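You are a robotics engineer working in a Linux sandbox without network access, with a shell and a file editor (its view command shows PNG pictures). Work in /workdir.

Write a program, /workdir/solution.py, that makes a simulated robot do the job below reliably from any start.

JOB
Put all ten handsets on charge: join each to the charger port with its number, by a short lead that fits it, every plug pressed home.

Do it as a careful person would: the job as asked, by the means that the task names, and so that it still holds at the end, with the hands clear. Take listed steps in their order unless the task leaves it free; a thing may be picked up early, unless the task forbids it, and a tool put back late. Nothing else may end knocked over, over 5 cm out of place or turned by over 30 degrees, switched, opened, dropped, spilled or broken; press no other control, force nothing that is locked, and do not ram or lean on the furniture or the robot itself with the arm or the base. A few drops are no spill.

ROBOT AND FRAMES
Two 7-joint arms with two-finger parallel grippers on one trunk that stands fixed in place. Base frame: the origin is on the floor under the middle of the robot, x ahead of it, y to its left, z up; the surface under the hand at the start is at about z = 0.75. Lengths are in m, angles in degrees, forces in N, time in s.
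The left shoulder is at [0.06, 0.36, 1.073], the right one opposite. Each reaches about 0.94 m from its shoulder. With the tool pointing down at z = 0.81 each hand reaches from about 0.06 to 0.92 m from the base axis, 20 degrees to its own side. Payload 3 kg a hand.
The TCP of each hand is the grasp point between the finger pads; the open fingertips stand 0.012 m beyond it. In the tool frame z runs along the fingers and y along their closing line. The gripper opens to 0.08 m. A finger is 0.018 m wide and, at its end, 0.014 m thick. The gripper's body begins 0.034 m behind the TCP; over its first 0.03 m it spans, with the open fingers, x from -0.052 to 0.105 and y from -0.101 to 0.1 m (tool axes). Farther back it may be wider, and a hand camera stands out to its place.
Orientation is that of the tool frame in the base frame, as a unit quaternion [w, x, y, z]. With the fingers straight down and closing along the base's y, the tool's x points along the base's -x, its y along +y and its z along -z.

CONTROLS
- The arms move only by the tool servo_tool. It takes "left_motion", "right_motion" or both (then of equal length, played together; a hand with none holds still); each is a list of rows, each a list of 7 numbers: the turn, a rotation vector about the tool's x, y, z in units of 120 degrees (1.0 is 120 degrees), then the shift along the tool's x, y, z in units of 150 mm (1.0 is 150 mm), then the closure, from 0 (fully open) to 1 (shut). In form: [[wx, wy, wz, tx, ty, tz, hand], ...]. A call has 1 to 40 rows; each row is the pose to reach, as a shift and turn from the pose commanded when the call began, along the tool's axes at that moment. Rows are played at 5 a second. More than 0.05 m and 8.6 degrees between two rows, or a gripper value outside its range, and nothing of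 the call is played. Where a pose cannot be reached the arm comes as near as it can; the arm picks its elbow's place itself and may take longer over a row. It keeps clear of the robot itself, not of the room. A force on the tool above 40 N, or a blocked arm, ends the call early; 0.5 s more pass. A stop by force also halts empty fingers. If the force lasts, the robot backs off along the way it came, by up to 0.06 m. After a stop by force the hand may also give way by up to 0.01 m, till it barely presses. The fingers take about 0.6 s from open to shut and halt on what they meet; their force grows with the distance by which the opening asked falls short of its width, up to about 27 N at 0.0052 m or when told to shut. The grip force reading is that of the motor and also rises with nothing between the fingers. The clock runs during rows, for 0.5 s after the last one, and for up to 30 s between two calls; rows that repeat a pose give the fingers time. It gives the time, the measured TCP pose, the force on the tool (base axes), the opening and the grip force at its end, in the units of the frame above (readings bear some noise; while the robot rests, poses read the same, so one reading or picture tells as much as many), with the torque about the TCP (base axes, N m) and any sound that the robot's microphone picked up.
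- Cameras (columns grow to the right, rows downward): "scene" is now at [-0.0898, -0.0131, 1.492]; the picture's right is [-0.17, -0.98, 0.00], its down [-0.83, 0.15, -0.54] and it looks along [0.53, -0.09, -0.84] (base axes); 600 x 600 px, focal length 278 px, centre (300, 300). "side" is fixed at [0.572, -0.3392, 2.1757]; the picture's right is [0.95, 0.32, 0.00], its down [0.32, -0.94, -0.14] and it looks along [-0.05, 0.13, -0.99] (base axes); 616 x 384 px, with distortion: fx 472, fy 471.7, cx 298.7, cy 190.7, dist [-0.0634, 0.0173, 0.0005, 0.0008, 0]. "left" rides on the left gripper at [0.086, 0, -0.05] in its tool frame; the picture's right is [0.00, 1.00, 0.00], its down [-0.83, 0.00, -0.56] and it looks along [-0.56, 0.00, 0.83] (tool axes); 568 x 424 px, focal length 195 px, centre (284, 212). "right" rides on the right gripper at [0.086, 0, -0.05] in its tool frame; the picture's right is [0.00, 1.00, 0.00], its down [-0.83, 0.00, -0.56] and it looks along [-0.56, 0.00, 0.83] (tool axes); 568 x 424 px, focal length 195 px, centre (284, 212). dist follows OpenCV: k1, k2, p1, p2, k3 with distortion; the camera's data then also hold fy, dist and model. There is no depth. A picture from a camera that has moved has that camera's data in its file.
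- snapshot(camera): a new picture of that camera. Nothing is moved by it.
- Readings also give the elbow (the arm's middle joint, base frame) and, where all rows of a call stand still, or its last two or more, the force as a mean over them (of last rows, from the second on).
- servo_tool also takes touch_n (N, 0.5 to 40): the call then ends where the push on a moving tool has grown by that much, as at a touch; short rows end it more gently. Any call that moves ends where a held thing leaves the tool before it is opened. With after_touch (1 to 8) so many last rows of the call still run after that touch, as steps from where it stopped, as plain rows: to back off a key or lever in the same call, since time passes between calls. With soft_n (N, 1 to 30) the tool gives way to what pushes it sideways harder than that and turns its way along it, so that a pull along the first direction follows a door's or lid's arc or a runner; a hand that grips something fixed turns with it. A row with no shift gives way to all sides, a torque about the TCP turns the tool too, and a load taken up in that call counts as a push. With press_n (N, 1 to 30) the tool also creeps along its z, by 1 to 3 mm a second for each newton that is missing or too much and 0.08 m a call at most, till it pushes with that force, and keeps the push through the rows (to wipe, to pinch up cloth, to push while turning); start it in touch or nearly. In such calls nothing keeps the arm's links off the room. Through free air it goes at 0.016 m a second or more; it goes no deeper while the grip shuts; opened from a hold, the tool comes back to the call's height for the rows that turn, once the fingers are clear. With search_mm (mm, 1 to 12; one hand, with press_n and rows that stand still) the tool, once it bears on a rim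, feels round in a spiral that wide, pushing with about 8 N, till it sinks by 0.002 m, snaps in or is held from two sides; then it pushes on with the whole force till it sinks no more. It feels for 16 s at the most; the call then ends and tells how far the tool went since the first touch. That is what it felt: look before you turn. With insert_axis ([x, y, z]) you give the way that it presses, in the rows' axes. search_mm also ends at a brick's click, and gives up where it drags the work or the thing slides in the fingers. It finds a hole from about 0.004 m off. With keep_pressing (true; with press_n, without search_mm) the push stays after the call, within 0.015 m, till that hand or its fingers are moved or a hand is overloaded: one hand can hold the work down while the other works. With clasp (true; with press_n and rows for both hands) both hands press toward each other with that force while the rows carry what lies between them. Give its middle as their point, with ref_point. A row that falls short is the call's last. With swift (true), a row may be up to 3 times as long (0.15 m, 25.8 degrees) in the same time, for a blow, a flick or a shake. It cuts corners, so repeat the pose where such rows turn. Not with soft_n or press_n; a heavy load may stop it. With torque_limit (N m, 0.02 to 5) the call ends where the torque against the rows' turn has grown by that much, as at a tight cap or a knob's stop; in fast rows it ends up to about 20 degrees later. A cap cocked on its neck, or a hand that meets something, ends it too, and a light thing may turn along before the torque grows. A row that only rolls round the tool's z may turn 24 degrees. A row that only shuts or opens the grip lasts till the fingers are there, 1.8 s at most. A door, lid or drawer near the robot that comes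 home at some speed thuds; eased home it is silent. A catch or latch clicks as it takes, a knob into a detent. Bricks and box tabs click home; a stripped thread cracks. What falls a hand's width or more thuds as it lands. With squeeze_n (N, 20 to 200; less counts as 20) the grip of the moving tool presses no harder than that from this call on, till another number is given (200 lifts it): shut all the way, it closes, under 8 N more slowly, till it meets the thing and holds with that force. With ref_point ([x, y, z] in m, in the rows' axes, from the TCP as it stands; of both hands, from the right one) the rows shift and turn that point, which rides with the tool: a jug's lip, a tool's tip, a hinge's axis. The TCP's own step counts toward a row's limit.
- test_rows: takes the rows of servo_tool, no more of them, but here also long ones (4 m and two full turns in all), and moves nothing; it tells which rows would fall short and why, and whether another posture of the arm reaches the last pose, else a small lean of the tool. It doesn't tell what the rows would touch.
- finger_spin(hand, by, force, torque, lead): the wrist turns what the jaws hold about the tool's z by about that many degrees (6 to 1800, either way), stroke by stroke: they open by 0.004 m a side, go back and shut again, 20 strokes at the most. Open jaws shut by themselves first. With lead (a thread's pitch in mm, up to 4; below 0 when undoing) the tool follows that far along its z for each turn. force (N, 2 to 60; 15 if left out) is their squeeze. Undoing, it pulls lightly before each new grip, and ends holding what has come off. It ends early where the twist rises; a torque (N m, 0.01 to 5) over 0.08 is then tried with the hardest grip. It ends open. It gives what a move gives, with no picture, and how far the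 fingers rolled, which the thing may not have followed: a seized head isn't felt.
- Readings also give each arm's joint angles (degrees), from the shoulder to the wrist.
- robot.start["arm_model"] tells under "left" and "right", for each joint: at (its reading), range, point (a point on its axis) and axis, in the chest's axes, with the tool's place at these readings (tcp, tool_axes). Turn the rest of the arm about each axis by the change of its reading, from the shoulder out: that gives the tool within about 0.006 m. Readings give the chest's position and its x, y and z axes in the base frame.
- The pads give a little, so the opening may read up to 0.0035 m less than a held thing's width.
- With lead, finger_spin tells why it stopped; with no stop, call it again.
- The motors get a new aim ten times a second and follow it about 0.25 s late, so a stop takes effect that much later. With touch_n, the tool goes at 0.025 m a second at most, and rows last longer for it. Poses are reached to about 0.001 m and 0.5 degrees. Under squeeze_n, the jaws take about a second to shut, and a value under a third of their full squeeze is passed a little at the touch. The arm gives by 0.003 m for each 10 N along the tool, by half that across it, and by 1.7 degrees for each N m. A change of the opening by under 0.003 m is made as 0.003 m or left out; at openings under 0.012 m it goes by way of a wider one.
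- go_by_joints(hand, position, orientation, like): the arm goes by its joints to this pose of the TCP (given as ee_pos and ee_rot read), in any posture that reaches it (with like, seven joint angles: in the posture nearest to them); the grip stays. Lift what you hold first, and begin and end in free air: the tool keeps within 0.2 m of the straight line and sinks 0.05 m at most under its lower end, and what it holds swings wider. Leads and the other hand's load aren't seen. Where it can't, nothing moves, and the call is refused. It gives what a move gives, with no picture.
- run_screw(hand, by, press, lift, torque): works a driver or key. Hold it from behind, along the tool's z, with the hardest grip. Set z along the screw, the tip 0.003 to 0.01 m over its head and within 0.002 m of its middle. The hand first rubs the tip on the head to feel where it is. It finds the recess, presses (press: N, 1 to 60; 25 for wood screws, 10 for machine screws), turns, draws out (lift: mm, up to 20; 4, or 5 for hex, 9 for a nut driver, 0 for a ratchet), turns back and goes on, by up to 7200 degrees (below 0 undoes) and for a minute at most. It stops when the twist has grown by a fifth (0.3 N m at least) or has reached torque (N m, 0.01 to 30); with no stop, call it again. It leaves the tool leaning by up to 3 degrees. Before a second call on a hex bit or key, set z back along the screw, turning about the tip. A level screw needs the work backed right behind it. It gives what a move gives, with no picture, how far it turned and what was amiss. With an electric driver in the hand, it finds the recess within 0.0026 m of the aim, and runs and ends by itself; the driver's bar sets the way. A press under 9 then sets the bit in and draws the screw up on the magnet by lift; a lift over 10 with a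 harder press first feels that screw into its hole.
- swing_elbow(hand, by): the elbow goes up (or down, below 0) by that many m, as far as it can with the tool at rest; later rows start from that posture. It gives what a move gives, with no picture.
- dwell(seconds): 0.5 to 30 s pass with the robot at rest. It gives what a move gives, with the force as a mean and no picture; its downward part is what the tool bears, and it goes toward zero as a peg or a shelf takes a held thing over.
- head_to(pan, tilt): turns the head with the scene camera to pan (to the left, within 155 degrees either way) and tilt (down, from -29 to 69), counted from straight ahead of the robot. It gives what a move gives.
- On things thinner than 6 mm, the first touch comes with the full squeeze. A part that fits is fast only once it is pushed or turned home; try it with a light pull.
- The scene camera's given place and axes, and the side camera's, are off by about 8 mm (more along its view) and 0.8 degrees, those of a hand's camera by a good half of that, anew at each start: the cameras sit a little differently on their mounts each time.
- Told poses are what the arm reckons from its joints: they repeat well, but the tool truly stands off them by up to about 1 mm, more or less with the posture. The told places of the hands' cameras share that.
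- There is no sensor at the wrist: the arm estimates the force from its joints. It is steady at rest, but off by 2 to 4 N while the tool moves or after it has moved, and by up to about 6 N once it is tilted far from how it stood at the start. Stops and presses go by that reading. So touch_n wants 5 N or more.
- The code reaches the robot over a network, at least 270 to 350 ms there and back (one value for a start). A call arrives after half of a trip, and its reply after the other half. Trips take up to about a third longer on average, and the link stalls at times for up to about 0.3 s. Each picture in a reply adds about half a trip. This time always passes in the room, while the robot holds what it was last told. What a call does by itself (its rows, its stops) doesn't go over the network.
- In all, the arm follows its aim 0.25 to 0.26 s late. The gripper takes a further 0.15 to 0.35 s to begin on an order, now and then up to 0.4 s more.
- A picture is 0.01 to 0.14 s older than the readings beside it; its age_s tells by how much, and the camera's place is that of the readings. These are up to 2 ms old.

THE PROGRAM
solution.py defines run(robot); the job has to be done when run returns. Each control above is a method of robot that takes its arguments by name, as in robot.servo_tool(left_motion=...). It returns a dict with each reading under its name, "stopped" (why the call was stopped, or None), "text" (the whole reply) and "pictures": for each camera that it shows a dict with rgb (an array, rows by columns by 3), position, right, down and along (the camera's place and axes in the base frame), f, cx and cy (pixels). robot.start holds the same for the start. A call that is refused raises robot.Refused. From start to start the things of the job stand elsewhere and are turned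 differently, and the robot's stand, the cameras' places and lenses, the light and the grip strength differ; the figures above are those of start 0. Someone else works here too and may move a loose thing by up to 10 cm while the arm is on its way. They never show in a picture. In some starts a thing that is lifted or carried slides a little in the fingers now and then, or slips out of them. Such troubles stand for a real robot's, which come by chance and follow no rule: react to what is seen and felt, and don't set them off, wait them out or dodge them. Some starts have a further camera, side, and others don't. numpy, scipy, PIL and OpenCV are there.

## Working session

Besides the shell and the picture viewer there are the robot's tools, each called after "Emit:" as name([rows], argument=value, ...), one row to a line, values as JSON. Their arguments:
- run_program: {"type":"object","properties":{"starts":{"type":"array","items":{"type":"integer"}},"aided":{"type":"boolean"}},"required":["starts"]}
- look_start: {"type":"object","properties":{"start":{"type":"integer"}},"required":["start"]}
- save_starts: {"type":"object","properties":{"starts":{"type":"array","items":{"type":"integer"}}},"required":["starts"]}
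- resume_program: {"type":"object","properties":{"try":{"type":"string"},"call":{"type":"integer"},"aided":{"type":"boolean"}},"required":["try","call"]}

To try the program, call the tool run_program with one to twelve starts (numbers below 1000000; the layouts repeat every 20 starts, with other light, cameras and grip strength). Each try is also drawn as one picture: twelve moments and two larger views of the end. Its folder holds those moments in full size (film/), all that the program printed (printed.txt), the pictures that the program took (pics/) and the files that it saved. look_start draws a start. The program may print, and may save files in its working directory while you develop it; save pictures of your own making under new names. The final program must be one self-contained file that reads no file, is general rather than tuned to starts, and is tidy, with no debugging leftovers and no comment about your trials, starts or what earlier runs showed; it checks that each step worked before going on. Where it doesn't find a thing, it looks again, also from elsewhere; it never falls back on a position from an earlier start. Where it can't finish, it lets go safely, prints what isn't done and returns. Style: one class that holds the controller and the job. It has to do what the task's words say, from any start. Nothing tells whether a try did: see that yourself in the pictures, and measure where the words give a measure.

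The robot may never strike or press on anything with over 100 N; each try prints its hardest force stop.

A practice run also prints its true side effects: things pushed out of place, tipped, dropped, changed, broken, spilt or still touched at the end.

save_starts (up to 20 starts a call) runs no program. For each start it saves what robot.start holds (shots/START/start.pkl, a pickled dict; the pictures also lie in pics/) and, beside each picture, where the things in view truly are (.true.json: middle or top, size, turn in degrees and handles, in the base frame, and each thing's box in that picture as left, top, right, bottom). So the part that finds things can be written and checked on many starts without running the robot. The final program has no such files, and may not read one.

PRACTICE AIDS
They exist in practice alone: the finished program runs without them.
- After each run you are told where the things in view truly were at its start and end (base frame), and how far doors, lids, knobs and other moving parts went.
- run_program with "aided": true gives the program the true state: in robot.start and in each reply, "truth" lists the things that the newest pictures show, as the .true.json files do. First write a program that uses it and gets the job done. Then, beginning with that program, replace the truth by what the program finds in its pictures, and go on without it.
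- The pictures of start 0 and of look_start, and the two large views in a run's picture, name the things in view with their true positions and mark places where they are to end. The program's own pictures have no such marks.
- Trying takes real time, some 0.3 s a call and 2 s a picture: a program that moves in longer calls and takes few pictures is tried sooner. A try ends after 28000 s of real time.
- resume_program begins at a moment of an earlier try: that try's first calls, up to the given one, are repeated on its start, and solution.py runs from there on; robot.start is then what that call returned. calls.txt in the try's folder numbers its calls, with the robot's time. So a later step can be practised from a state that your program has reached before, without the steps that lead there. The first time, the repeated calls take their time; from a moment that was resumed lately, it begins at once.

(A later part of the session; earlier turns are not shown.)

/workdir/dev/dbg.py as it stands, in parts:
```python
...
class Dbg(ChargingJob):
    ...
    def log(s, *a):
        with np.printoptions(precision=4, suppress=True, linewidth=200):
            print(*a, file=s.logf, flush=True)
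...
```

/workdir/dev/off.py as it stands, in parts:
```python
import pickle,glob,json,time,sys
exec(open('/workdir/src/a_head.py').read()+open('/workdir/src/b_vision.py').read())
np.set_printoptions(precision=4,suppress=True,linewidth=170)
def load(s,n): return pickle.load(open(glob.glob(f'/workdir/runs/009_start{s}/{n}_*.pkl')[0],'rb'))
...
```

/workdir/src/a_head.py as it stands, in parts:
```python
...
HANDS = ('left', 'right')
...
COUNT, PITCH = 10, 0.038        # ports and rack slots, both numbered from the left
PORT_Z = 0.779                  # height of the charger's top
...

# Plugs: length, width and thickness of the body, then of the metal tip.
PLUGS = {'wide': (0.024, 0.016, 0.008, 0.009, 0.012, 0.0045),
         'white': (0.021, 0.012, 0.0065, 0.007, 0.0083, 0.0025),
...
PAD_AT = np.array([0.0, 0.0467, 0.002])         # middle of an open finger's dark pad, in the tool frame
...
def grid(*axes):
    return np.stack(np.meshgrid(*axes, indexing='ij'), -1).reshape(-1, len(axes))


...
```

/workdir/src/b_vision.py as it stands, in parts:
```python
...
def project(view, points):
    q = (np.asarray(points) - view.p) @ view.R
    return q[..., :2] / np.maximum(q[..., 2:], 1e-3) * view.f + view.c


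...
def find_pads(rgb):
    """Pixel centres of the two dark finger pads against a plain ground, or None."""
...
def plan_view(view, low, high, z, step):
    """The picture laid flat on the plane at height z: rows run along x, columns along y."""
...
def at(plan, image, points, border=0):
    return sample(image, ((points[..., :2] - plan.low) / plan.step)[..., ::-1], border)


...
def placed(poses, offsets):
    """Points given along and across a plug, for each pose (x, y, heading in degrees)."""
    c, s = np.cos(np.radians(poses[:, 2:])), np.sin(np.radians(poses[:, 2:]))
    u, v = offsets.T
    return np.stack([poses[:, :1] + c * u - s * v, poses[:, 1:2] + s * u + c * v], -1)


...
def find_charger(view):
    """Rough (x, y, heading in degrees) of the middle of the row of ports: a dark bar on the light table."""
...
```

Emit:
run_program(starts=[2,5,6,9,10,11])

```text
start 2: the program ran to its end; ended at 67 s after 42 calls; force stops 0; side effects: none; picture: runs/010_start2/film.png
truly, at the start (base frame, m): short white lead middle [0.672, 0.269, 0.752]; wide white plug middle [0.676, 0.179, 0.754], turned -73.0 degrees; narrow white plug middle [0.717, 0.191, 0.753], turned 109.0 degrees; short black lead middle [0.332, -0.504, 0.752]; wide black plug middle [0.315, -0.415, 0.754], turned 88.0 degrees; round-pin black plug middle [0.357, -0.417, 0.754], turned -107.0 degrees; short white lead middle [0.537, 0.278, 0.752]; wide white plug middle [0.516, 0.191, 0.754], turned -89.0 degrees; narrow white plug middle [0.558, 0.191, 0.753], turned 93.0 degrees; short white lead middle [0.335, 0.163, 0.752]; wide white plug middle [0.331, 0.071, 0.754], turned -82.0 degrees; narrow white plug middle [0.373, 0.084, 0.753], turned 99.0 degrees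; short black lead middle [0.665, -0.471, 0.753]; wide black plug middle [0.674, -0.384, 0.754], turned 32.0 degrees; round-pin black plug middle [0.711, -0.391, 0.754], turned -43.0 degrees; short white lead middle [0.614, -0.462, 0.753]
truly, at the end (base frame, m): short white lead middle [0.672, 0.269, 0.752]; wide white plug middle [0.676, 0.179, 0.754], turned -73.0 degrees; narrow white plug middle [0.717, 0.191, 0.753], turned 109.0 degrees; short black lead middle [0.332, -0.504, 0.752]; wide black plug middle [0.315, -0.415, 0.754], turned 88.0 degrees; round-pin black plug middle [0.357, -0.417, 0.754], turned -107.0 degrees; short white lead middle [0.537, 0.278, 0.752]; wide white plug middle [0.516, 0.191, 0.754], turned -89.0 degrees; narrow white plug middle [0.558, 0.191, 0.753], turned 93.0 degrees; short white lead middle [0.335, 0.163, 0.752]; wide white plug middle [0.331, 0.071, 0.754], turned -82.0 degrees; narrow white plug middle [0.373, 0.084, 0.753], turned 99.0 degrees; short black lead middle [0.665, -0.471, 0.753]; wide black plug middle [0.674, -0.384, 0.754], turned 32.0 degrees; round-pin black plug middle [0.711, -0.391, 0.754], turned -43.0 degrees; short white lead middle [0.614, -0.462, 0.753]
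[ 0.486 -0.102 -2.5  ]

start 5: the program ran to its end; ended at 69 s after 42 calls; force stops 0; side effects: none; picture: runs/010_start5/film.png
truly, at the start (base frame, m): short white lead middle [0.637, 0.206, 0.752]; wide white plug middle [0.616, 0.119, 0.754], turned -101.0 degrees; narrow white plug middle [0.658, 0.119, 0.753], turned 92.0 degrees; short black lead middle [0.332, -0.512, 0.752]; wide black plug middle [0.277, -0.44, 0.754], turned 114.0 degrees; round-pin black plug middle [0.315, -0.423, 0.754], turned -105.0 degrees; short white lead middle [0.448, 0.19, 0.752]; wide white plug middle [0.46, 0.101, 0.754], turned -39.0 degrees; narrow white plug middle [0.499, 0.117, 0.753], turned 108.0 degrees; short white lead middle [0.348, 0.185, 0.753]; wide white plug middle [0.292, 0.113, 0.754], turned 24.0 degrees; narrow white plug middle [0.33, 0.1, 0.753], turned -11.0 degrees; short black lead middle [0.642, -0.401, 0.752]; wide black plug middle [0.626, -0.312, 0.754], turned 86.0 degrees; round-pin black plug middle [0.668, -0.314, 0.754], turned -108.0 degrees; short white lead middle [0.591, -0.528, 0.752]
truly, at the end (base frame, m): short white lead middle [0.637, 0.206, 0.752]; wide white plug middle [0.616, 0.119, 0.754], turned -101.0 degrees; narrow white plug middle [0.658, 0.119, 0.753], turned 92.0 degrees; short black lead middle [0.332, -0.512, 0.752]; wide black plug middle [0.277, -0.44, 0.754], turned 114.0 degrees; round-pin black plug middle [0.315, -0.423, 0.754], turned -105.0 degrees; short white lead middle [0.448, 0.19, 0.752]; wide white plug middle [0.46, 0.101, 0.754], turned -39.0 degrees; narrow white plug middle [0.499, 0.117, 0.753], turned 108.0 degrees; short white lead middle [0.348,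 0.185, 0.753]; wide white plug middle [0.292, 0.113, 0.754], turned 24.0 degrees; narrow white plug middle [0.33, 0.1, 0.753], turned -11.0 degrees; short black lead middle [0.642, -0.401, 0.752]; wide black plug middle [0.626, -0.312, 0.754], turned 86.0 degrees; round-pin black plug middle [0.668, -0.314, 0.754], turned -108.0 degrees; short white lead middle [0.591, -0.528, 0.752]
[ 0.4395 -0.154  -4.    ]

start 6: the program ran to its end; ended at 67 s after 42 calls; force stops 0; side effects: none; picture: runs/010_start6/film.png
truly, at the start (base frame, m): short white lead middle [0.651, 0.181, 0.752]; wide white plug middle [0.625, 0.095, 0.754], turned -93.0 degrees; narrow white plug middle [0.667, 0.093, 0.753], turned 90.0 degrees; short black lead middle [0.32, -0.441, 0.752]; wide black plug middle [0.314, -0.35, 0.754], turned 80.0 degrees; round-pin black plug middle [0.356, -0.358, 0.754], turned -114.0 degrees; short white lead middle [0.454, 0.201, 0.752]; wide white plug middle [0.45, 0.111, 0.754], turned -79.0 degrees; narrow white plug middle [0.491, 0.12, 0.753], turned 104.0 degrees; short white lead middle [0.283, 0.112, 0.752]; wide white plug middle [0.311, 0.027, 0.754], turned -58.0 degrees; narrow white plug middle [0.347, 0.049, 0.753], turned 124.0 degrees; short black lead middle [0.607, -0.527, 0.752]; wide black plug middle [0.62, -0.438, 0.754], turned 64.0 degrees; round-pin black plug middle [0.659, -0.453, 0.754], turned -127.0 degrees; short white lead middle [0.6, -0.446, 0.753]
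truly, at the end (base frame, m): short white lead middle [0.651, 0.181, 0.752]; wide white plug middle [0.625, 0.095, 0.754], turned -93.0 degrees; narrow white plug middle [0.667, 0.093, 0.753], turned 90.0 degrees; short black lead middle [0.32, -0.441, 0.752]; wide black plug middle [0.314, -0.35, 0.754], turned 80.0 degrees; round-pin black plug middle [0.356, -0.358, 0.754], turned -114.0 degrees; short white lead middle [0.454, 0.201, 0.752]; wide white plug middle [0.45, 0.111, 0.754], turned -79.0 degrees; narrow white plug middle [0.491, 0.12, 0.753], turned 104.0 degrees; short white lead middle [0.283, 0.112, 0.752]; wide white plug middle [0.311, 0.027, 0.754], turned -58.0 degrees; narrow white plug middle [0.347, 0.049, 0.753], turned 124.0 degrees; short black lead middle [0.607, -0.527, 0.752]; wide black plug middle [0.62, -0.438, 0.754], turned 64.0 degrees; round-pin black plug middle [0.659, -0.453, 0.754], turned -127.0 degrees; short white lead middle [0.6, -0.446, 0.753]
[ 0.4395 -0.154  -3.5   ]

start 9: the program ran to its end; ended at 65 s after 42 calls; force stops 0; side effects: none; picture: runs/010_start9/film.png
truly, at the start (base frame, m): short white lead middle [0.592, 0.106, 0.753]; wide white plug middle [0.607, 0.018, 0.754], turned -63.0 degrees; narrow white plug middle [0.644, 0.037, 0.753], turned 145.0 degrees; short black lead middle [0.287, -0.533, 0.752]; wide black plug middle [0.295, -0.443, 0.754], turned 71.0 degrees; round-pin black plug middle [0.335, -0.456, 0.754], turned -123.0 degrees; short white lead middle [0.463, 0.231, 0.752]; wide white plug middle [0.447, 0.143, 0.754], turned -86.0 degrees; narrow white plug middle [0.489, 0.146, 0.753], turned 96.0 degrees; short white lead middle [0.339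, 0.093, 0.752]; wide white plug middle [0.281, 0.024, 0.754], turned -119.0 degrees; narrow white plug middle [0.319, 0.006, 0.753], turned 66.0 degrees; short black lead middle [0.599, -0.455, 0.752]; wide black plug middle [0.603, -0.365, 0.754], turned 70.0 degrees; round-pin black plug middle [0.644, -0.377, 0.754], turned -115.0 degrees; short white lead middle [0.603, -0.541, 0.753]
truly, at the end (base frame, m): short white lead middle [0.592, 0.106, 0.753]; wide white plug middle [0.607, 0.018, 0.754], turned -63.0 degrees; narrow white plug middle [0.644, 0.037, 0.753], turned 145.0 degrees; short black lead middle [0.287, -0.533, 0.752]; wide black plug middle [0.295, -0.443, 0.754], turned 71.0 degrees; round-pin black plug middle [0.335, -0.456, 0.754], turned -123.0 degrees; short white lead middle [0.463, 0.231, 0.752]; wide white plug middle [0.447, 0.143, 0.754], turned -86.0 degrees; narrow white plug middle [0.489, 0.146, 0.753], turned 96.0 degrees; short white lead middle [0.339, 0.093, 0.752]; wide white plug middle [0.281, 0.024, 0.754], turned -119.0 degrees; narrow white plug middle [0.319, 0.006, 0.753], turned 66.0 degrees; short black lead middle [0.599, -0.455, 0.752]; wide black plug middle [0.603, -0.365, 0.754], turned 70.0 degrees; round-pin black plug middle [0.644, -0.377, 0.754], turned -115.0 degrees; short white lead middle [0.603, -0.541, 0.753]
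[ 0.438 -0.156 -0.5  ]

start 10: the program ran to its end; ended at 72 s after 42 calls; force stops 0; side effects: none; picture: runs/010_start10/film.png
truly, at the start (base frame, m): short white lead middle [0.629, 0.173, 0.752]; wide white plug middle [0.599, 0.088, 0.754], turned -96.0 degrees; narrow white plug middle [0.64, 0.084, 0.753], turned 87.0 degrees; short black lead middle [0.254, -0.47, 0.752]; wide black plug middle [0.277, -0.382, 0.754], turned 62.0 degrees; round-pin black plug middle [0.316, -0.404, 0.755], turned 61.0 degrees; short white lead middle [0.454, 0.226, 0.752]; wide white plug middle [0.454, 0.137, 0.754], turned -76.0 degrees; narrow white plug middle [0.495, 0.147, 0.753], turned 107.0 degrees; short white lead middle [0.331, 0.201, 0.752]; wide white plug middle [0.293, 0.12, 0.754], turned -101.0 degrees; narrow white plug middle [0.334, 0.112, 0.753], turned 94.0 degrees; short black lead middle [0.62, -0.46, 0.752]; wide black plug middle [0.588, -0.374, 0.754], turned 82.0 degrees; round-pin black plug middle [0.63, -0.372, 0.754], turned -91.0 degrees; short white lead middle [0.589, -0.532, 0.752]
truly, at the end (base frame, m): short white lead middle [0.629, 0.173, 0.752]; wide white plug middle [0.599, 0.088, 0.754], turned -96.0 degrees; narrow white plug middle [0.64, 0.084, 0.753], turned 87.0 degrees; short black lead middle [0.254, -0.47, 0.752]; wide black plug middle [0.277, -0.382, 0.754], turned 62.0 degrees; round-pin black plug middle [0.316, -0.404, 0.755], turned 61.0 degrees; short white lead middle [0.454, 0.226, 0.752]; wide white plug middle [0.454, 0.137, 0.754], turned -76.0 degrees; narrow white plug middle [0.495, 0.147, 0.753], turned 107.0 degrees; short white lead middle [0.331, 0.201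, 0.752]; wide white plug middle [0.293, 0.12, 0.754], turned -101.0 degrees; narrow white plug middle [0.334, 0.112, 0.753], turned 94.0 degrees; short black lead middle [0.62, -0.46, 0.752]; wide black plug middle [0.588, -0.374, 0.754], turned 82.0 degrees; round-pin black plug middle [0.63, -0.372, 0.754], turned -91.0 degrees; short white lead middle [0.589, -0.532, 0.752]
[ 0.435 -0.158  0.   ]

start 11: the program ran to its end; ended at 68 s after 42 calls; force stops 0; side effects: none; picture: runs/010_start11/film.png
truly, at the start (base frame, m): short white lead middle [0.615, 0.17, 0.752]; wide white plug middle [0.615, 0.077, 0.754], turned -83.0 degrees; narrow white plug middle [0.659, 0.094, 0.754], turned -77.0 degrees; short black lead middle [0.322, -0.591, 0.752]; wide black plug middle [0.277, -0.512, 0.754], turned 106.0 degrees; round-pin black plug middle [0.318, -0.501, 0.754], turned -88.0 degrees; short white lead middle [0.513, 0.165, 0.752]; wide white plug middle [0.517, 0.076, 0.754], turned -74.0 degrees; narrow white plug middle [0.557, 0.088, 0.753], turned 109.0 degrees; short white lead middle [0.266, 0.037, 0.752]; wide white plug middle [0.275, -0.052, 0.754], turned -70.0 degrees; narrow white plug middle [0.315, -0.037, 0.753], turned 113.0 degrees; short black lead middle [0.612, -0.456, 0.752]; wide black plug middle [0.598, -0.366, 0.754], turned 80.0 degrees; round-pin black plug middle [0.639, -0.37, 0.754], turned -99.0 degrees; short white lead middle [0.575, -0.587, 0.752]
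truly, at the end (base frame, m): short white lead middle [0.615, 0.17, 0.752]; wide white plug middle [0.615, 0.077, 0.754], turned -83.0 degrees; narrow white plug middle [0.659, 0.094, 0.754], turned -77.0 degrees; short black lead middle [0.322, -0.591, 0.752]; wide black plug middle [0.277, -0.512, 0.754], turned 106.0 degrees; round-pin black plug middle [0.318, -0.501, 0.754], turned -88.0 degrees; short white lead middle [0.513, 0.165, 0.752]; wide white plug middle [0.517, 0.076, 0.754], turned -74.0 degrees; narrow white plug middle [0.557, 0.088, 0.753], turned 109.0 degrees; short white lead middle [0.266, 0.037, 0.752]; wide white plug middle [0.275, -0.052, 0.754], turned -70.0 degrees; narrow white plug middle [0.315, -0.037, 0.753], turned 113.0 degrees; short black lead middle [0.612, -0.456, 0.752]; wide black plug middle [0.598, -0.366, 0.754], turned 80.0 degrees; round-pin black plug middle [0.639, -0.37, 0.754], turned -99.0 degrees; short white lead middle [0.575, -0.587, 0.752]
[ 0.4365 -0.204   0.    ]
```

```bash
cd /workdir; cut -c1-170 runs/010_start11/log.txt | grep -v snapshot | head -40; cat >> dev/off.py <<'E'
import os
def views(d,tag=None,hand=None):
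    out=[]
    for f in sorted(glob.glob(f'/workdir/runs/{d}/v*.pkl')):
        v=Thing(**pickle.load(open(f,'rb'))); n=int(f[-8:-4]); v.n=n
        if (tag and v.tag not in tag.split()) or (hand and v.hand!=hand): continue
        g=glob.glob(f'/workdir/runs/{d}/pics/*_{v.hand}.png'); g=[x for x in g if int(os.path.basename(x).split('_')[0])==n]
        v.file=g[0]; v.rgb=cv2.imread(g[0])[...,::-1].copy(); c=np.zeros(v.rgb.shape[:2],np.uint8); c[2:v.clear+2,2:-2]=1; v.clear=c
        out.append(v)
    return out
def tile(ims,cols,out='/workdir/tmp/m.png',z=1):
    h=max(i.shape[0] for i in ims);w=max(i.shape[1] for i in ims); W=np.zeros((h*-(-len(ims)//cols),w*cols,3),np.uint8)
    for k,i in enumerate(ims): W[k//cols*h:k//cols*h+i.shape[0],k%cols*w:k%cols*w+i.shape[1]]=i
    cv2.imwrite(out,cv2.resize(W[...,::-1],None,fx=z,fy=z,interpolation=cv2.INTER_AREA if z<1 else cv2.INTER_CUBIC))
E
python3 - <<'E'
exec(open('/workdir/dev/off.py').read())
V=views('010_start11'); tile([v.rgb for v in V if v.hand=='right'],4,z=0.85)
E
```

```text
#1 t=3.5 real=2 servo_tool {'left_motion': 10, 'right_motion': 10} | l p=[0.3609, 0.3593, 1.3296] w=0.0799 F=[-1.3, -1.1, 0.0] q=[11, -41, -6, 117, -4, 104, 5] | r p=[0.3
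[[187.8625 306.054 ]
 [384.9645 305.8188]]
[[190.9751 294.5615]
 [373.6424 295.7234]]
#4 t=8.0 real=6 servo_tool {'right_motion': 8} | r p=[0.4843, -0.121, 1.0745] w=0.0799 F=[-0.2, 0.9, -3.8] q=[6, 0, 21, 116, 8, 82, 24] 
#6 t=11.2 real=9 servo_tool {'right_motion': 3} | r p=[0.5365, -0.0928, 0.9532] w=0.0799 F=[-0.9, -0.4, -1.2] q=[8, 16, 20, 115, 2, 64, 27] 
#8 t=13.2 real=11 servo_tool {'right_motion': 3} | r p=[0.5365, -0.2039, 0.9548] w=0.0799 F=[-0.9, -1.1, -2.7] q=[1, 9, 16, 124, 3, 62, 15] 
#10 t=16.5 real=14 servo_tool {'right_motion': 9} | r p=[0.4911, -0.1373, 0.954] w=0.0799 F=[0.3, -1.7, -2.3] q=[7, 5, 24, 130, -14, 58, -30] 
#12 t=19.8 real=16 servo_tool {'right_motion': 9} | r p=[0.5363, -0.3247, 0.9541] w=0.0799 F=[-0.4, 0.3, -3.9] q=[-6, 5, 10, 128, 0, 62, 4] 
#14 t=22.2 real=18 servo_tool {'right_motion': 5} | r p=[0.4309, -0.4838, 0.9337] w=0.0799 F=[-1.4, 0.6, 1.1] q=[-15, -4, -1, 143, -6, 60, -13] 
#16 t=24.7 real=20 servo_tool {'right_motion': 5} | r p=[0.6233, -0.4832, 0.949] w=0.0799 F=[-2.5, -0.8, -2.9] q=[-13, 14, 1, 120, -1, 47, -12] 
#18 t=28.1 real=23 servo_tool {'right_motion': 10} | r p=[0.3991, -0.2049, 0.9417] w=0.0799 F=[-3.0, -0.7, -2.1] q=[5, -8, 17, 146, 10, 61, 15] 
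#20 t=31.7 real=25 servo_tool {'right_motion': 8} | r p=[0.4166, -0.1528, 0.8501] w=0.0799 F=[-0.5, 1.5, 0.4] q=[-77, -13, 110, 163, -15, -4, 50] 
#22 t=35.4 real=29 servo_tool {'right_motion': 4} | r p=[0.3776, -0.1555, 0.9994] w=0.0799 F=[-1.4, 1.6, -3.3] q=[3, -28, 31, 155, 18, 51, 18] 
#23 t=37.7 real=31 go_by_joints {'hand': 'right'} | r p=[0.3602, -0.3601, 1.3291] w=0.0799 F=[2.1, 0.6, -1.3] q=[0, -40, 0, 117, 0, 103, 0] 
#24 t=42.3 real=35 servo_tool {'left_motion': 17} | l p=[0.5196, -0.251, 0.9888] w=0.0799 F=[-0.5, -2.9, -1.8] q=[45, 66, 19, 27, -6, 97, 54] 
#26 t=44.4 real=37 servo_tool {'left_motion': 2} | l p=[0.5372, -0.2039, 0.9551] w=0.0799 F=[-1.9, 0.1, 0.1] q=[37, 51, 17, 58, -2, 82, 50] 
#28 t=46.9 real=39 servo_tool {'left_motion': 9} | l p=[0.5154, -0.232, 0.9542] w=0.0799 F=[-0.2, -0.2, -1.8] q=[46, 67, 16, 28, -8, 100, 22] 
#30 t=49.4 real=41 servo_tool {'left_motion': 4} | l p=[0.5354, -0.0842, 0.9542] w=0.0799 F=[-0.7, -3.5, 0.5] q=[34, 31, 7, 90, 6, 70, 39] 
#32 t=51.8 real=43 servo_tool {'left_motion': 5} | l p=[0.4315, 0.0766, 0.9339] w=0.0799 F=[-1.4, -2.7, -2.3] q=[27, 6, 6, 130, 12, 60, 26] 
#34 t=54.4 real=45 servo_tool {'left_motion': 5} | l p=[0.6224, 0.0751, 0.9499] w=0.0799 F=[-1.9, -0.2, -1.0] q=[25, 22, 2, 107, -1, 52, 27] 
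#36 t=57.9 real=49 servo_tool {'left_motion': 10} | l p=[0.4007, -0.2042, 0.9432] w=0.0799 F=[-1.8, -1.6, -1.4] q=[43, 34, 15, 89, 9, 69, 52] 
#38 t=61.7 real=52 servo_tool {'left_motion': 8} | l p=[0.4157, -0.154, 0.8502] w=0.0799 F=[-1.4, -2.6, 1.0] q=[57, 28, -1, 117, -36, 28, 87] 
#40 t=64.1 real=55 servo_tool {'left_motion': 4} | l p=[0.3764, -0.1541, 1.0004] w=0.0799 F=[0.4, -0.9, 0.2] q=[45, 14, 14, 112, -4, 55, 61] 
#41 t=67.3 real=57 servo_tool {'left_motion': 8, 'right_motion': 8} | l p=[0.4498, -0.0496, 1.0493] w=0.0799 F=[-1.3, -1.6, 0.5] q=[37, 4, 9, 116, -1, 59, 47] | r p=[0.46Traceback (most recent call last):
  File "<stdin>", line 2, in <module>
  File "<string>", line 33, in views
IndexError: list index out of range
```

View /workdir/tmp/m.png

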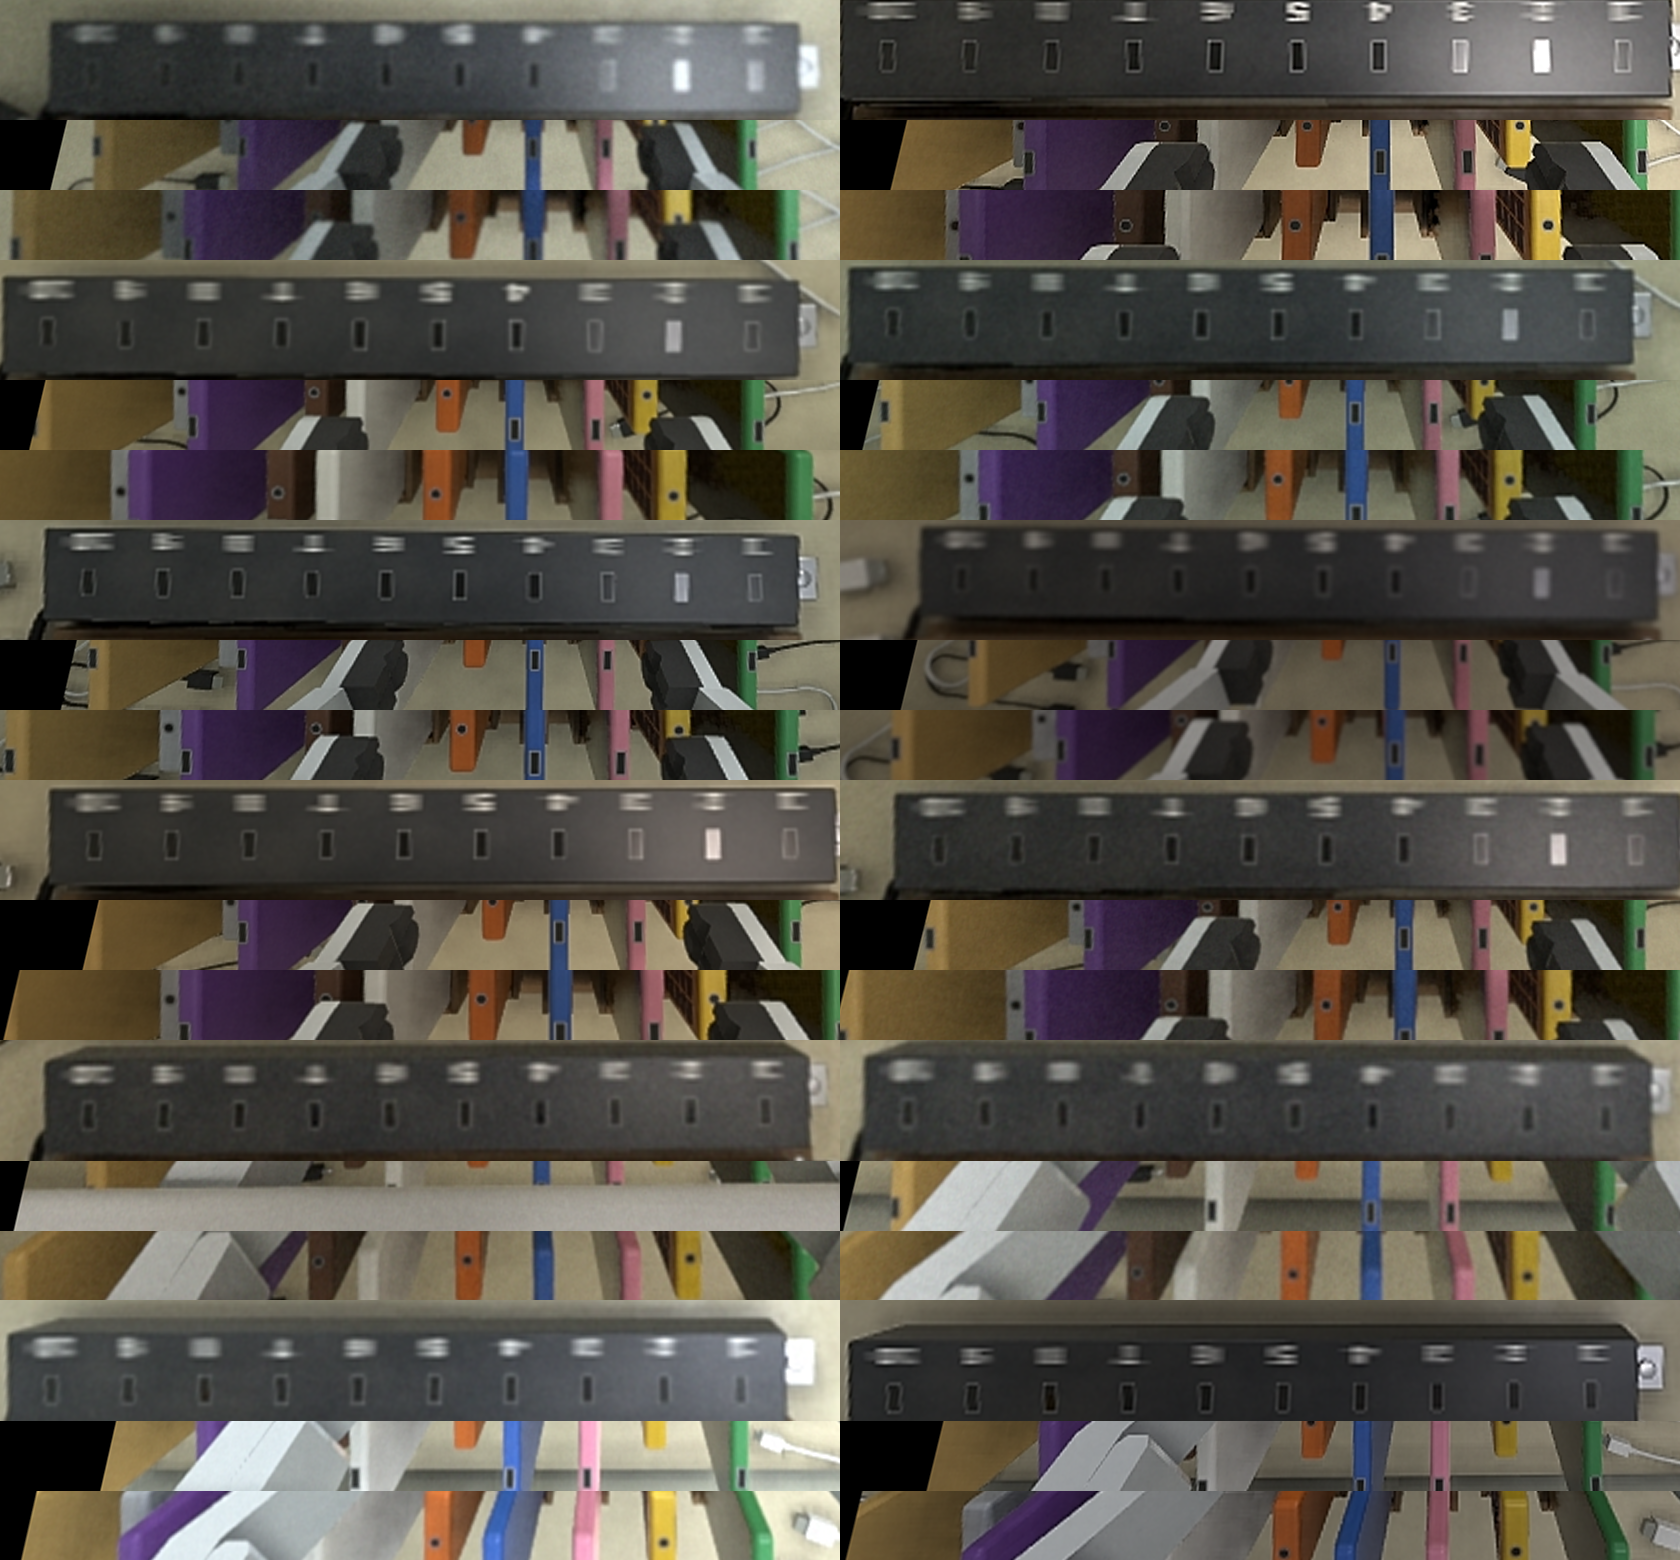

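```bash
cd /workdir; ls runs/010_start11/pics/*.png | xargs -n1 basename | tr '\n' ' '; ls runs/010_start11/*.pkl | xargs -n1 basename | tr '\n' ' '; head -12 runs/010_start11/calls.txt | cut -c1-150; python3 - <<'E'
s=open('/workdir/dev/off.py').read()
s=s.replace("""    for f in sorted(glob.glob(f'/workdir/runs/{d}/v*.pkl')):
""","""    F=sorted(glob.glob(f'/workdir/runs/{d}/v*.pkl'))
    G=sorted([g for g in glob.glob(f'/workdir/runs/{d}/pics/*.png') if g.endswith(('left.png','right.png'))],key=lambda g:int(os.path.basename(g).split('_')[0]))[-len(F):]
    for f,g in zip(F,G):
""").replace("""        g=glob.glob(f'/workdir/runs/{d}/pics/*_{v.hand}.png'); g=[x for x in g if int(os.path.basename(x).split('_')[0])==n]
        v.file=g[0]; v.rgb=cv2.imread(g[0])""","""        v.file=g; v.rgb=cv2.imread(g)""")
open('/workdir/dev/off.py','w').write(s)
exec(s)
V=views('010_start11'); tile([v.rgb for v in V if v.hand=='right'],4,z=0.8)
E
```

```text
000_left.png 000_right.png 000_scene.png 000_side.png 002_left.png 003_right.png 006_right.png 008_right.png 011_right.png 013_right.png 016_right.png 018_right.png 020_right.png 023_right.png 026_right.png 031_left.png 034_left.png 036_left.png 038_left.png 041_left.png 043_left.png 046_left.png 048_left.png 052_right.png v0002.pkl v0003.pkl v0005.pkl v0007.pkl v0009.pkl v0011.pkl v0013.pkl v0015.pkl v0017.pkl v0019.pkl v0021.pkl v0025.pkl v0027.pkl v0029.pkl v0031.pkl v0033.pkl v0035.pkl v0037.pkl v0039.pkl v0042.pkl 1 3.5 s servo_tool
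2 4.0 s snapshot
3 4.6 s snapshot
4 8.0 s servo_tool
5 8.4 s snapshot
6 11.2 s servo_tool
7 11.6 s snapshot
8 13.2 s servo_tool
9 13.6 s snapshot
10 16.5 s servo_tool
11 16.8 s snapshot
12 19.8 s servo_tool
```

View /workdir/tmp/m.png

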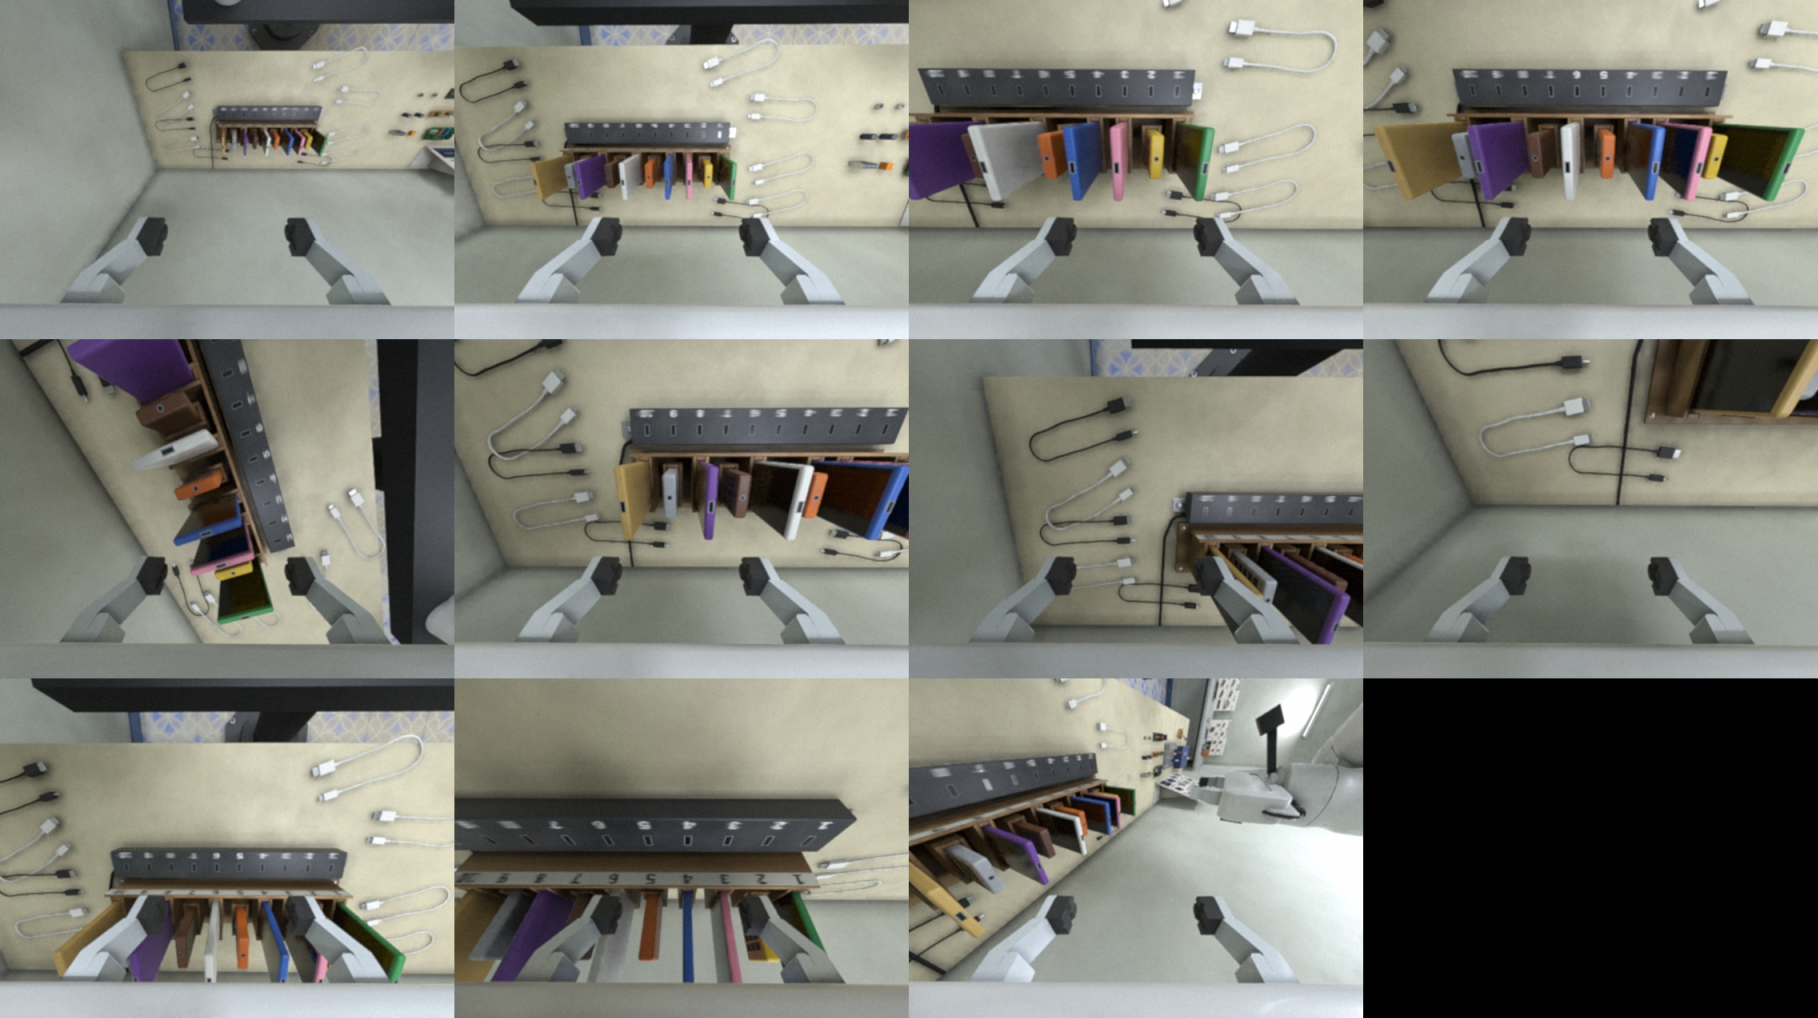

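```bash
cd /workdir; cat > tmp/v5.py <<'E'
exec(open('/workdir/dev/off.py').read())
ims=[]
for d in('010_start2','010_start6','010_start9'):
    v=views(d,'hand')[0]
    # plane y=-0.05 through the left tool's axis
    P=grid(np.arange(1.33,1.02,-0.0005),[-0.05],np.arange(0.31,0.56,0.0005))[:,::-1].reshape(620,500,3) if 0 else None
    zs=np.arange(1.33,1.02,-0.0005); xs=np.arange(0.31,0.56,0.0005)
    P=np.dstack([np.tile(xs,(len(zs),1)),np.full((len(zs),len(xs)),-0.05),np.tile(zs[:,None],(1,len(xs)))])
    im=cv2.remap(v.rgb,project(v,P).astype(np.float32),None,cv2.INTER_CUBIC)
    for x in(0.345,0.40,0.45,0.502): cv2.line(im,(int((x-0.31)/0.0005),0),(int((x-0.31)/0.0005),620),(255,0,0))
    for z in(1.05,1.084,1.114,1.15,1.2): cv2.line(im,(0,int((1.33-z)/0.0005)),(500,int((1.33-z)/0.0005)),(255,0,0))
    ims.append(im)
tile(ims,3,z=0.9)
E
python3 tmp/v5.py
```

```text
(no output)
```

View /workdir/tmp/m.png

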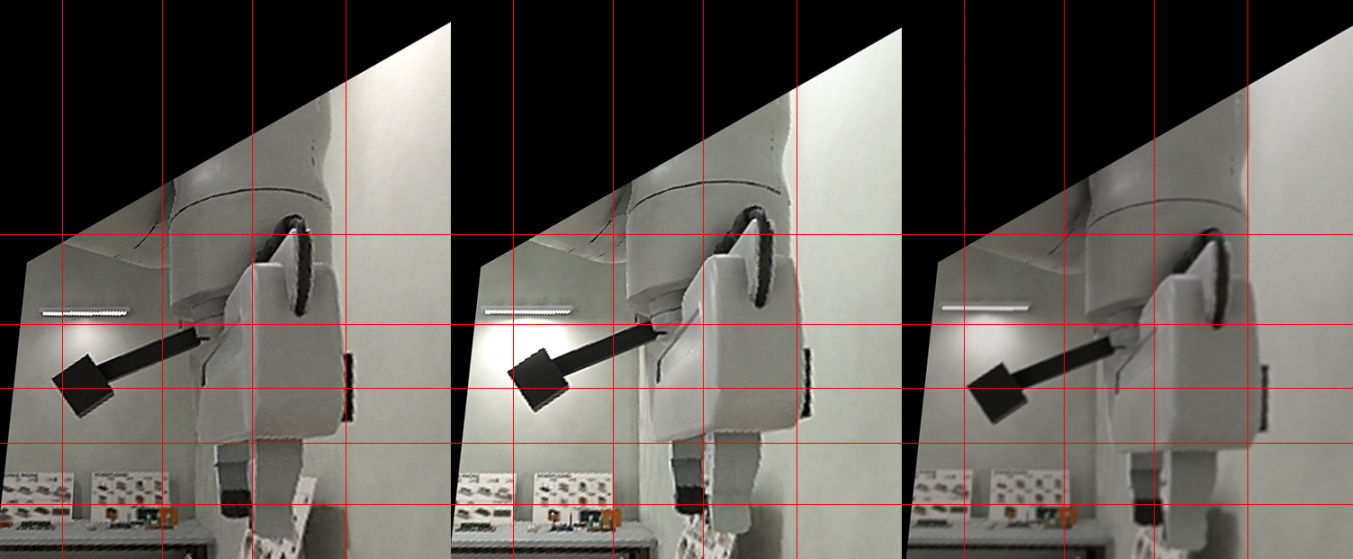

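```bash
cd /workdir; python3 - <<'E'
s=open('src/a_head.py').read()
s=s.replace("\n# Plugs:","HOLES = {'wide': (0.0125, 0.005), 'white': (0.009, 0.004), 'black': (0.0036, 0.0036)}     # along x and y\n\n# Plugs:",1)
open('src/a_head.py','w').write(s)
E
cat >> src/b_vision.py <<'E'

def hole_plan(view, low, high, z, kind):
    """A plan whose score tells how much darker a hole of this kind would be there than each of its four sides."""
    plan = plan_view(view, low, high, z, 0.0004)
    light = np.log(plan.rgb.max(2).astype(np.float32) + 12)
    half_x, half_y = np.array(HOLES[kind]) / 2
    x, y = np.meshgrid(*[np.arange(-24, 25) * plan.step] * 2, indexing='ij')

    def mean(area):
        return cv2.filter2D(light, -1, area.astype(np.float32) / area.sum())

    sides = [mean((s * u > a) & (s * u < a + 0.0016) & (np.abs(v) < b))
             for u, v, a, b in ((x, y, half_x, 0.7 * half_y), (y, x, half_y, 0.8 * half_x)) for s in (-1, 1)]
    inside = mean((np.abs(x) < half_x - 0.0004) & (np.abs(y) < half_y - 0.0005))
    score = 0.6 * np.min(sides, 0) + 0.4 * np.mean(sides, 0) - inside
    plan.score = cv2.GaussianBlur(score, (0, 0), 1.5) * plan.seen
    return plan


def best_hole(plan, point, reach):
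    """The best scoring point of a hole plan within reach of point, and its score (0 on the window's border)."""
    offsets = grid(*[np.linspace(-reach, reach, 41)] * 2)
    scores = at(plan, plan.score, point[:2] + offsets)
    offset = offsets[scores.argmax()]
    return np.r_[point[:2] + offset, plan.points[0, 0, 2]], scores.max() * (np.abs(offset).max() < reach)


def port_row():
    return np.c_[np.zeros(COUNT), PITCH * ((COUNT - 1) / 2 - np.arange(COUNT))]


def find_ports(view, rough):
    """Sightings (index, point) of the charger's ports near a rough (x, y, heading)."""
    plan = hole_plan(view, rough[:2] - [0.08, 0.22], rough[:2] + [0.08, 0.22], PORT_Z, 'wide')
    blurred = cv2.GaussianBlur(np.clip(plan.score, 0, 0.3), (0, 0), 2)
    poses = rough + grid(np.arange(-0.012, 0.0125, 0.001), np.arange(-0.018, 0.0185, 0.001), np.arange(-5, 5.1, 0.25))
    rows = placed(poses, port_row())
    row = rows[at(plan, blurred, rows).sum(1).argmax()]
    holes = [best_hole(plan, point, 0.003) for point in row]
    return [(i, point) for i, (point, score) in enumerate(holes) if score > 0.08]

E
cat > tmp/v6.py <<'E'
exec(open('/workdir/dev/off.py').read())
import copy
def fixed(v,fix):
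    w=copy.copy(v); w.p=v.p+v.R@fix[:3]; w.R=v.R@Rotation.from_rotvec(fix[3:6]).as_matrix(); w.f=v.f*(1+(fix[6] if len(fix)>6 else 0)); return w
def padpts(v,pad): p,R=v.tool; return p+np.array([[pad[0],-pad[1],pad[2]],pad])@R.T
D=[]
for s in(2,5,6,9,10,11):
    d=f'010_start{s}'; rough=find_charger(views(d,'coarse')[0])
    for h in HANDS:
        pv=views(d,'pads',h)[0]; px=find_pads(pv.rgb)
        f=least_squares(lambda x:np.r_[(project(fixed(pv,x),padpts(pv,PAD_AT))-px).ravel()/0.5,x/[.005,.005,.007,.007,.007,.007]],np.zeros(6)).x
        obs=[]
        for v in views(d,'high centre low front',h):
            w=fixed(v,f); P=find_ports(w,rough)
            obs+=[(v,i,project(w,p)) for i,p in P if abs(p[1]-w.p[1])<0.16]
            if len(P)>3:
                e=np.array([p[:2]-port_row()[i] for i,p in P]); 
                if s in(2,11): print(s,h,v.tag,len(P),np.median(e,0),e.std(0)*1000)
        D.append((s,h,pv,px,f,rough,obs))
pickle.dump(D,open('tmp/ba.pkl','wb'))
def res(x,freef):
    pad=x[:3]; z=x[3]; pitch=x[4]; out=[]
    for k,(s,h,pv,px,f,rough,obs) in enumerate(D):
        fix=x[5+7*k:12+7*k]; st=x[5+7*len(D)+3*k:][:3]
        row=placed(st[None],port_row()*pitch/PITCH)[0]; W={}
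        out.append((project(fixed(pv,fix),padpts(pv,pad))-px).ravel()/0.4)
        for v,i,u in obs:
            if id(v) not in W: W[id(v)]=fixed(v,fix)
            out.append((project(W[id(v)],np.r_[row[i],z])-u)/0.5)
        out.append(fix/[.005,.005,.008,.008,.008,.008,freef])
    return np.concatenate(out)
for freef in(1e-5,0.05):
    x0=np.r_[PAD_AT,PORT_Z,PITCH,np.concatenate([np.r_[d[4],0] for d in D]),np.concatenate([d[5] for d in D])]
    r=least_squares(res,x0,args=(freef,),loss='soft_l1',x_scale='jac',max_nfev=25); x=r.x
    print('pad',x[:3],'z',x[3],'pitch %.5f'%x[4],'rms',np.median(np.abs(r.fun)),r.cost)
    for k,d in enumerate(D): print(d[0],d[1][0],(x[5+7*k:12+7*k]*[1000,1000,1000,57.3,57.3,57.3,100]).round(1),x[5+7*len(D)+3*k:][:3],len(d[6]))
E
time python3 tmp/v6.py
```

```text
2 left high 9 [ 0.4783 -0.1038] [0.2392 1.057 ]
2 left high 8 [ 0.4782 -0.104 ] [0.2698 1.058 ]
2 left high 9 [ 0.4783 -0.1007] [0.1414 1.4355]
2 left high 7 [ 0.478  -0.1054] [0.1355 1.3701]
2 left front 5 [ 0.4804 -0.1079] [0.0224 1.3458]
2 left centre 8 [ 0.4804 -0.1041] [0.1744 1.1051]
2 left low 8 [ 0.4787 -0.1039] [0.2554 1.0459]
2 right high 10 [ 0.4798 -0.1025] [0.9287 0.3776]
2 right high 10 [ 0.4788 -0.1026] [0.8889 0.6632]
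2 right high 8 [ 0.478  -0.1045] [0.8102 0.724 ]
2 right high 9 [ 0.478  -0.1018] [0.8367 1.1236]
2 right front 5 [ 0.4791 -0.0981] [0.3121 1.2737]
2 right centre 10 [ 0.4804 -0.1016] [0.1704 0.8461]
2 right low 9 [ 0.478  -0.1026] [0.8002 0.4071]
11 left high 9 [ 0.4304 -0.2034] [0.6126 0.3414]
11 left high 10 [ 0.4301 -0.2032] [0.6049 0.7491]
11 left high 10 [ 0.4297 -0.2026] [0.5189 0.7611]
11 left high 9 [ 0.4297 -0.2039] [0.5513 1.0945]
11 left front 5 [ 0.4308 -0.2062] [0.1967 1.0448]
11 left centre 10 [ 0.4317 -0.2044] [0.3299 1.0627]
11 left low 9 [ 0.429 -0.203] [0.3282 0.331 ]
11 right high 10 [ 0.4297 -0.2051] [0.5611 0.8314]
11 right high 10 [ 0.4289 -0.2038] [0.561  0.9358]
11 right high 8 [ 0.4299 -0.2069] [0.5158 0.7566]
11 right high 10 [ 0.4276 -0.2025] [0.5041 1.2194]
11 right front 5 [ 0.4288 -0.1998] [0.4821 0.7652]
11 right centre 10 [ 0.4303 -0.2034] [0.4083 1.0209]
11 right low 9 [ 0.429  -0.2039] [0.6114 0.5139]
pad [-0.0046  0.0476  0.0048] z 0.7788034528460397 pitch 0.03799 rms 0.26492392749321425 123.60346960144494
2 l [-4.1 -4.4 -4.9 -0.1  0.6  0.5  0. ] [ 0.4817 -0.1028 -0.013 ] 44
2 r [ 0.9  2.1 -1.8  0.3 -0.6  0.2 -0. ] [ 0.4804 -0.1034  0.0874] 43
5 l [-1.  -0.2  6.2  0.2  0.4  0.   0. ] [ 0.4313 -0.1526 -0.0246] 45
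5 r [ 1.2 -0.3 -2.8  0.  -0.4 -0.3  0. ] [ 0.4321 -0.1538  0.0092] 43
6 l [ 0.3 -3.2 12.4  0.   0.1 -0.1  0. ] [ 0.4319 -0.153   0.0225] 46
6 r [-1.3 -1.9 -0.6 -0.1 -0.2  0.1  0. ] [ 0.4317 -0.1535 -0.0053] 43
9 l [-2.5 -1.8 -0.9  0.3  0.2 -0.1 -0. ] [ 0.4313 -0.1527 -0.0229] 46
9 r [ 7.   0.1 -5.6  0.1 -0.3 -0.5  0. ] [ 0.4321 -0.1534  0.0888] 43
10 l [-3.6 -4.4  4.1 -0.4 -0.1  0.   0. ] [ 0.4319 -0.1538 -0.0656] 45
10 r [ 1.9  0.8 -2.3 -0.2  0.2  0.2 -0. ] [ 0.4329 -0.1518  0.0223] 43
11 l [-2.8 -1.3  2.7  0.3  0.5 -0.  -0. ] [ 0.4317 -0.2026  0.0282] 47
11 r [ 2.3 -0.5 -4.3 -0.2 -0.5 -0.1  0. ] [ 0.432  -0.2042 -0.095 ] 43
pad [-0.0011  0.046   0.003 ] z 0.7783897502728063 pitch 0.03800 rms 0.2555810117986681 112.76213694480735
2 l [-4.3 -5.  -6.6 -0.1  0.6  0.5  1.1] [ 0.4816 -0.1028  0.0164] 44
2 r [ 0.9  1.5 -1.5  0.2 -0.6  0.2 -0. ] [ 0.4804 -0.1034  0.0869] 43
5 l [-1.1 -0.7  5.8  0.1  0.4  0.   0.3] [ 0.4313 -0.1526 -0.0144] 45
5 r [ 1.1 -0.9 -3.3 -0.  -0.4 -0.3  0.4] [ 0.4321 -0.1538  0.0085] 43
6 l [ 0.3 -3.5 10.9  0.1  0.1 -0.1  1. ] [ 0.4318 -0.153   0.037 ] 46
6 r [-1.3 -2.3 -1.5 -0.2 -0.2  0.1  0.6] [ 0.4316 -0.1535 -0.0041] 43
9 l [-2.5 -2.3 -0.7  0.2  0.2 -0.1 -0. ] [ 0.4314 -0.1527 -0.0197] 46
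9 r [ 7.  -0.6 -6.5 -0.  -0.3 -0.5  0.6] [ 0.432  -0.1534  0.0948] 43
10 l [-3.6 -4.9  3.8 -0.4 -0.1 -0.   0.3] [ 0.4319 -0.1537 -0.0581] 45
10 r [ 1.9  0.2 -1.9 -0.3  0.2  0.2 -0.1] [ 0.4329 -0.1518  0.0201] 43
11 l [-2.8 -1.7  2.4  0.2  0.5 -0.   0.2] [ 0.4317 -0.2026  0.045 ] 47
11 r [ 2.3 -1.  -4.5 -0.3 -0.5 -0.   0.2] [ 0.432  -0.2042 -0.0972] 43
real	1m46.651s
user	1m38.000s
sys	0m2.506s
```

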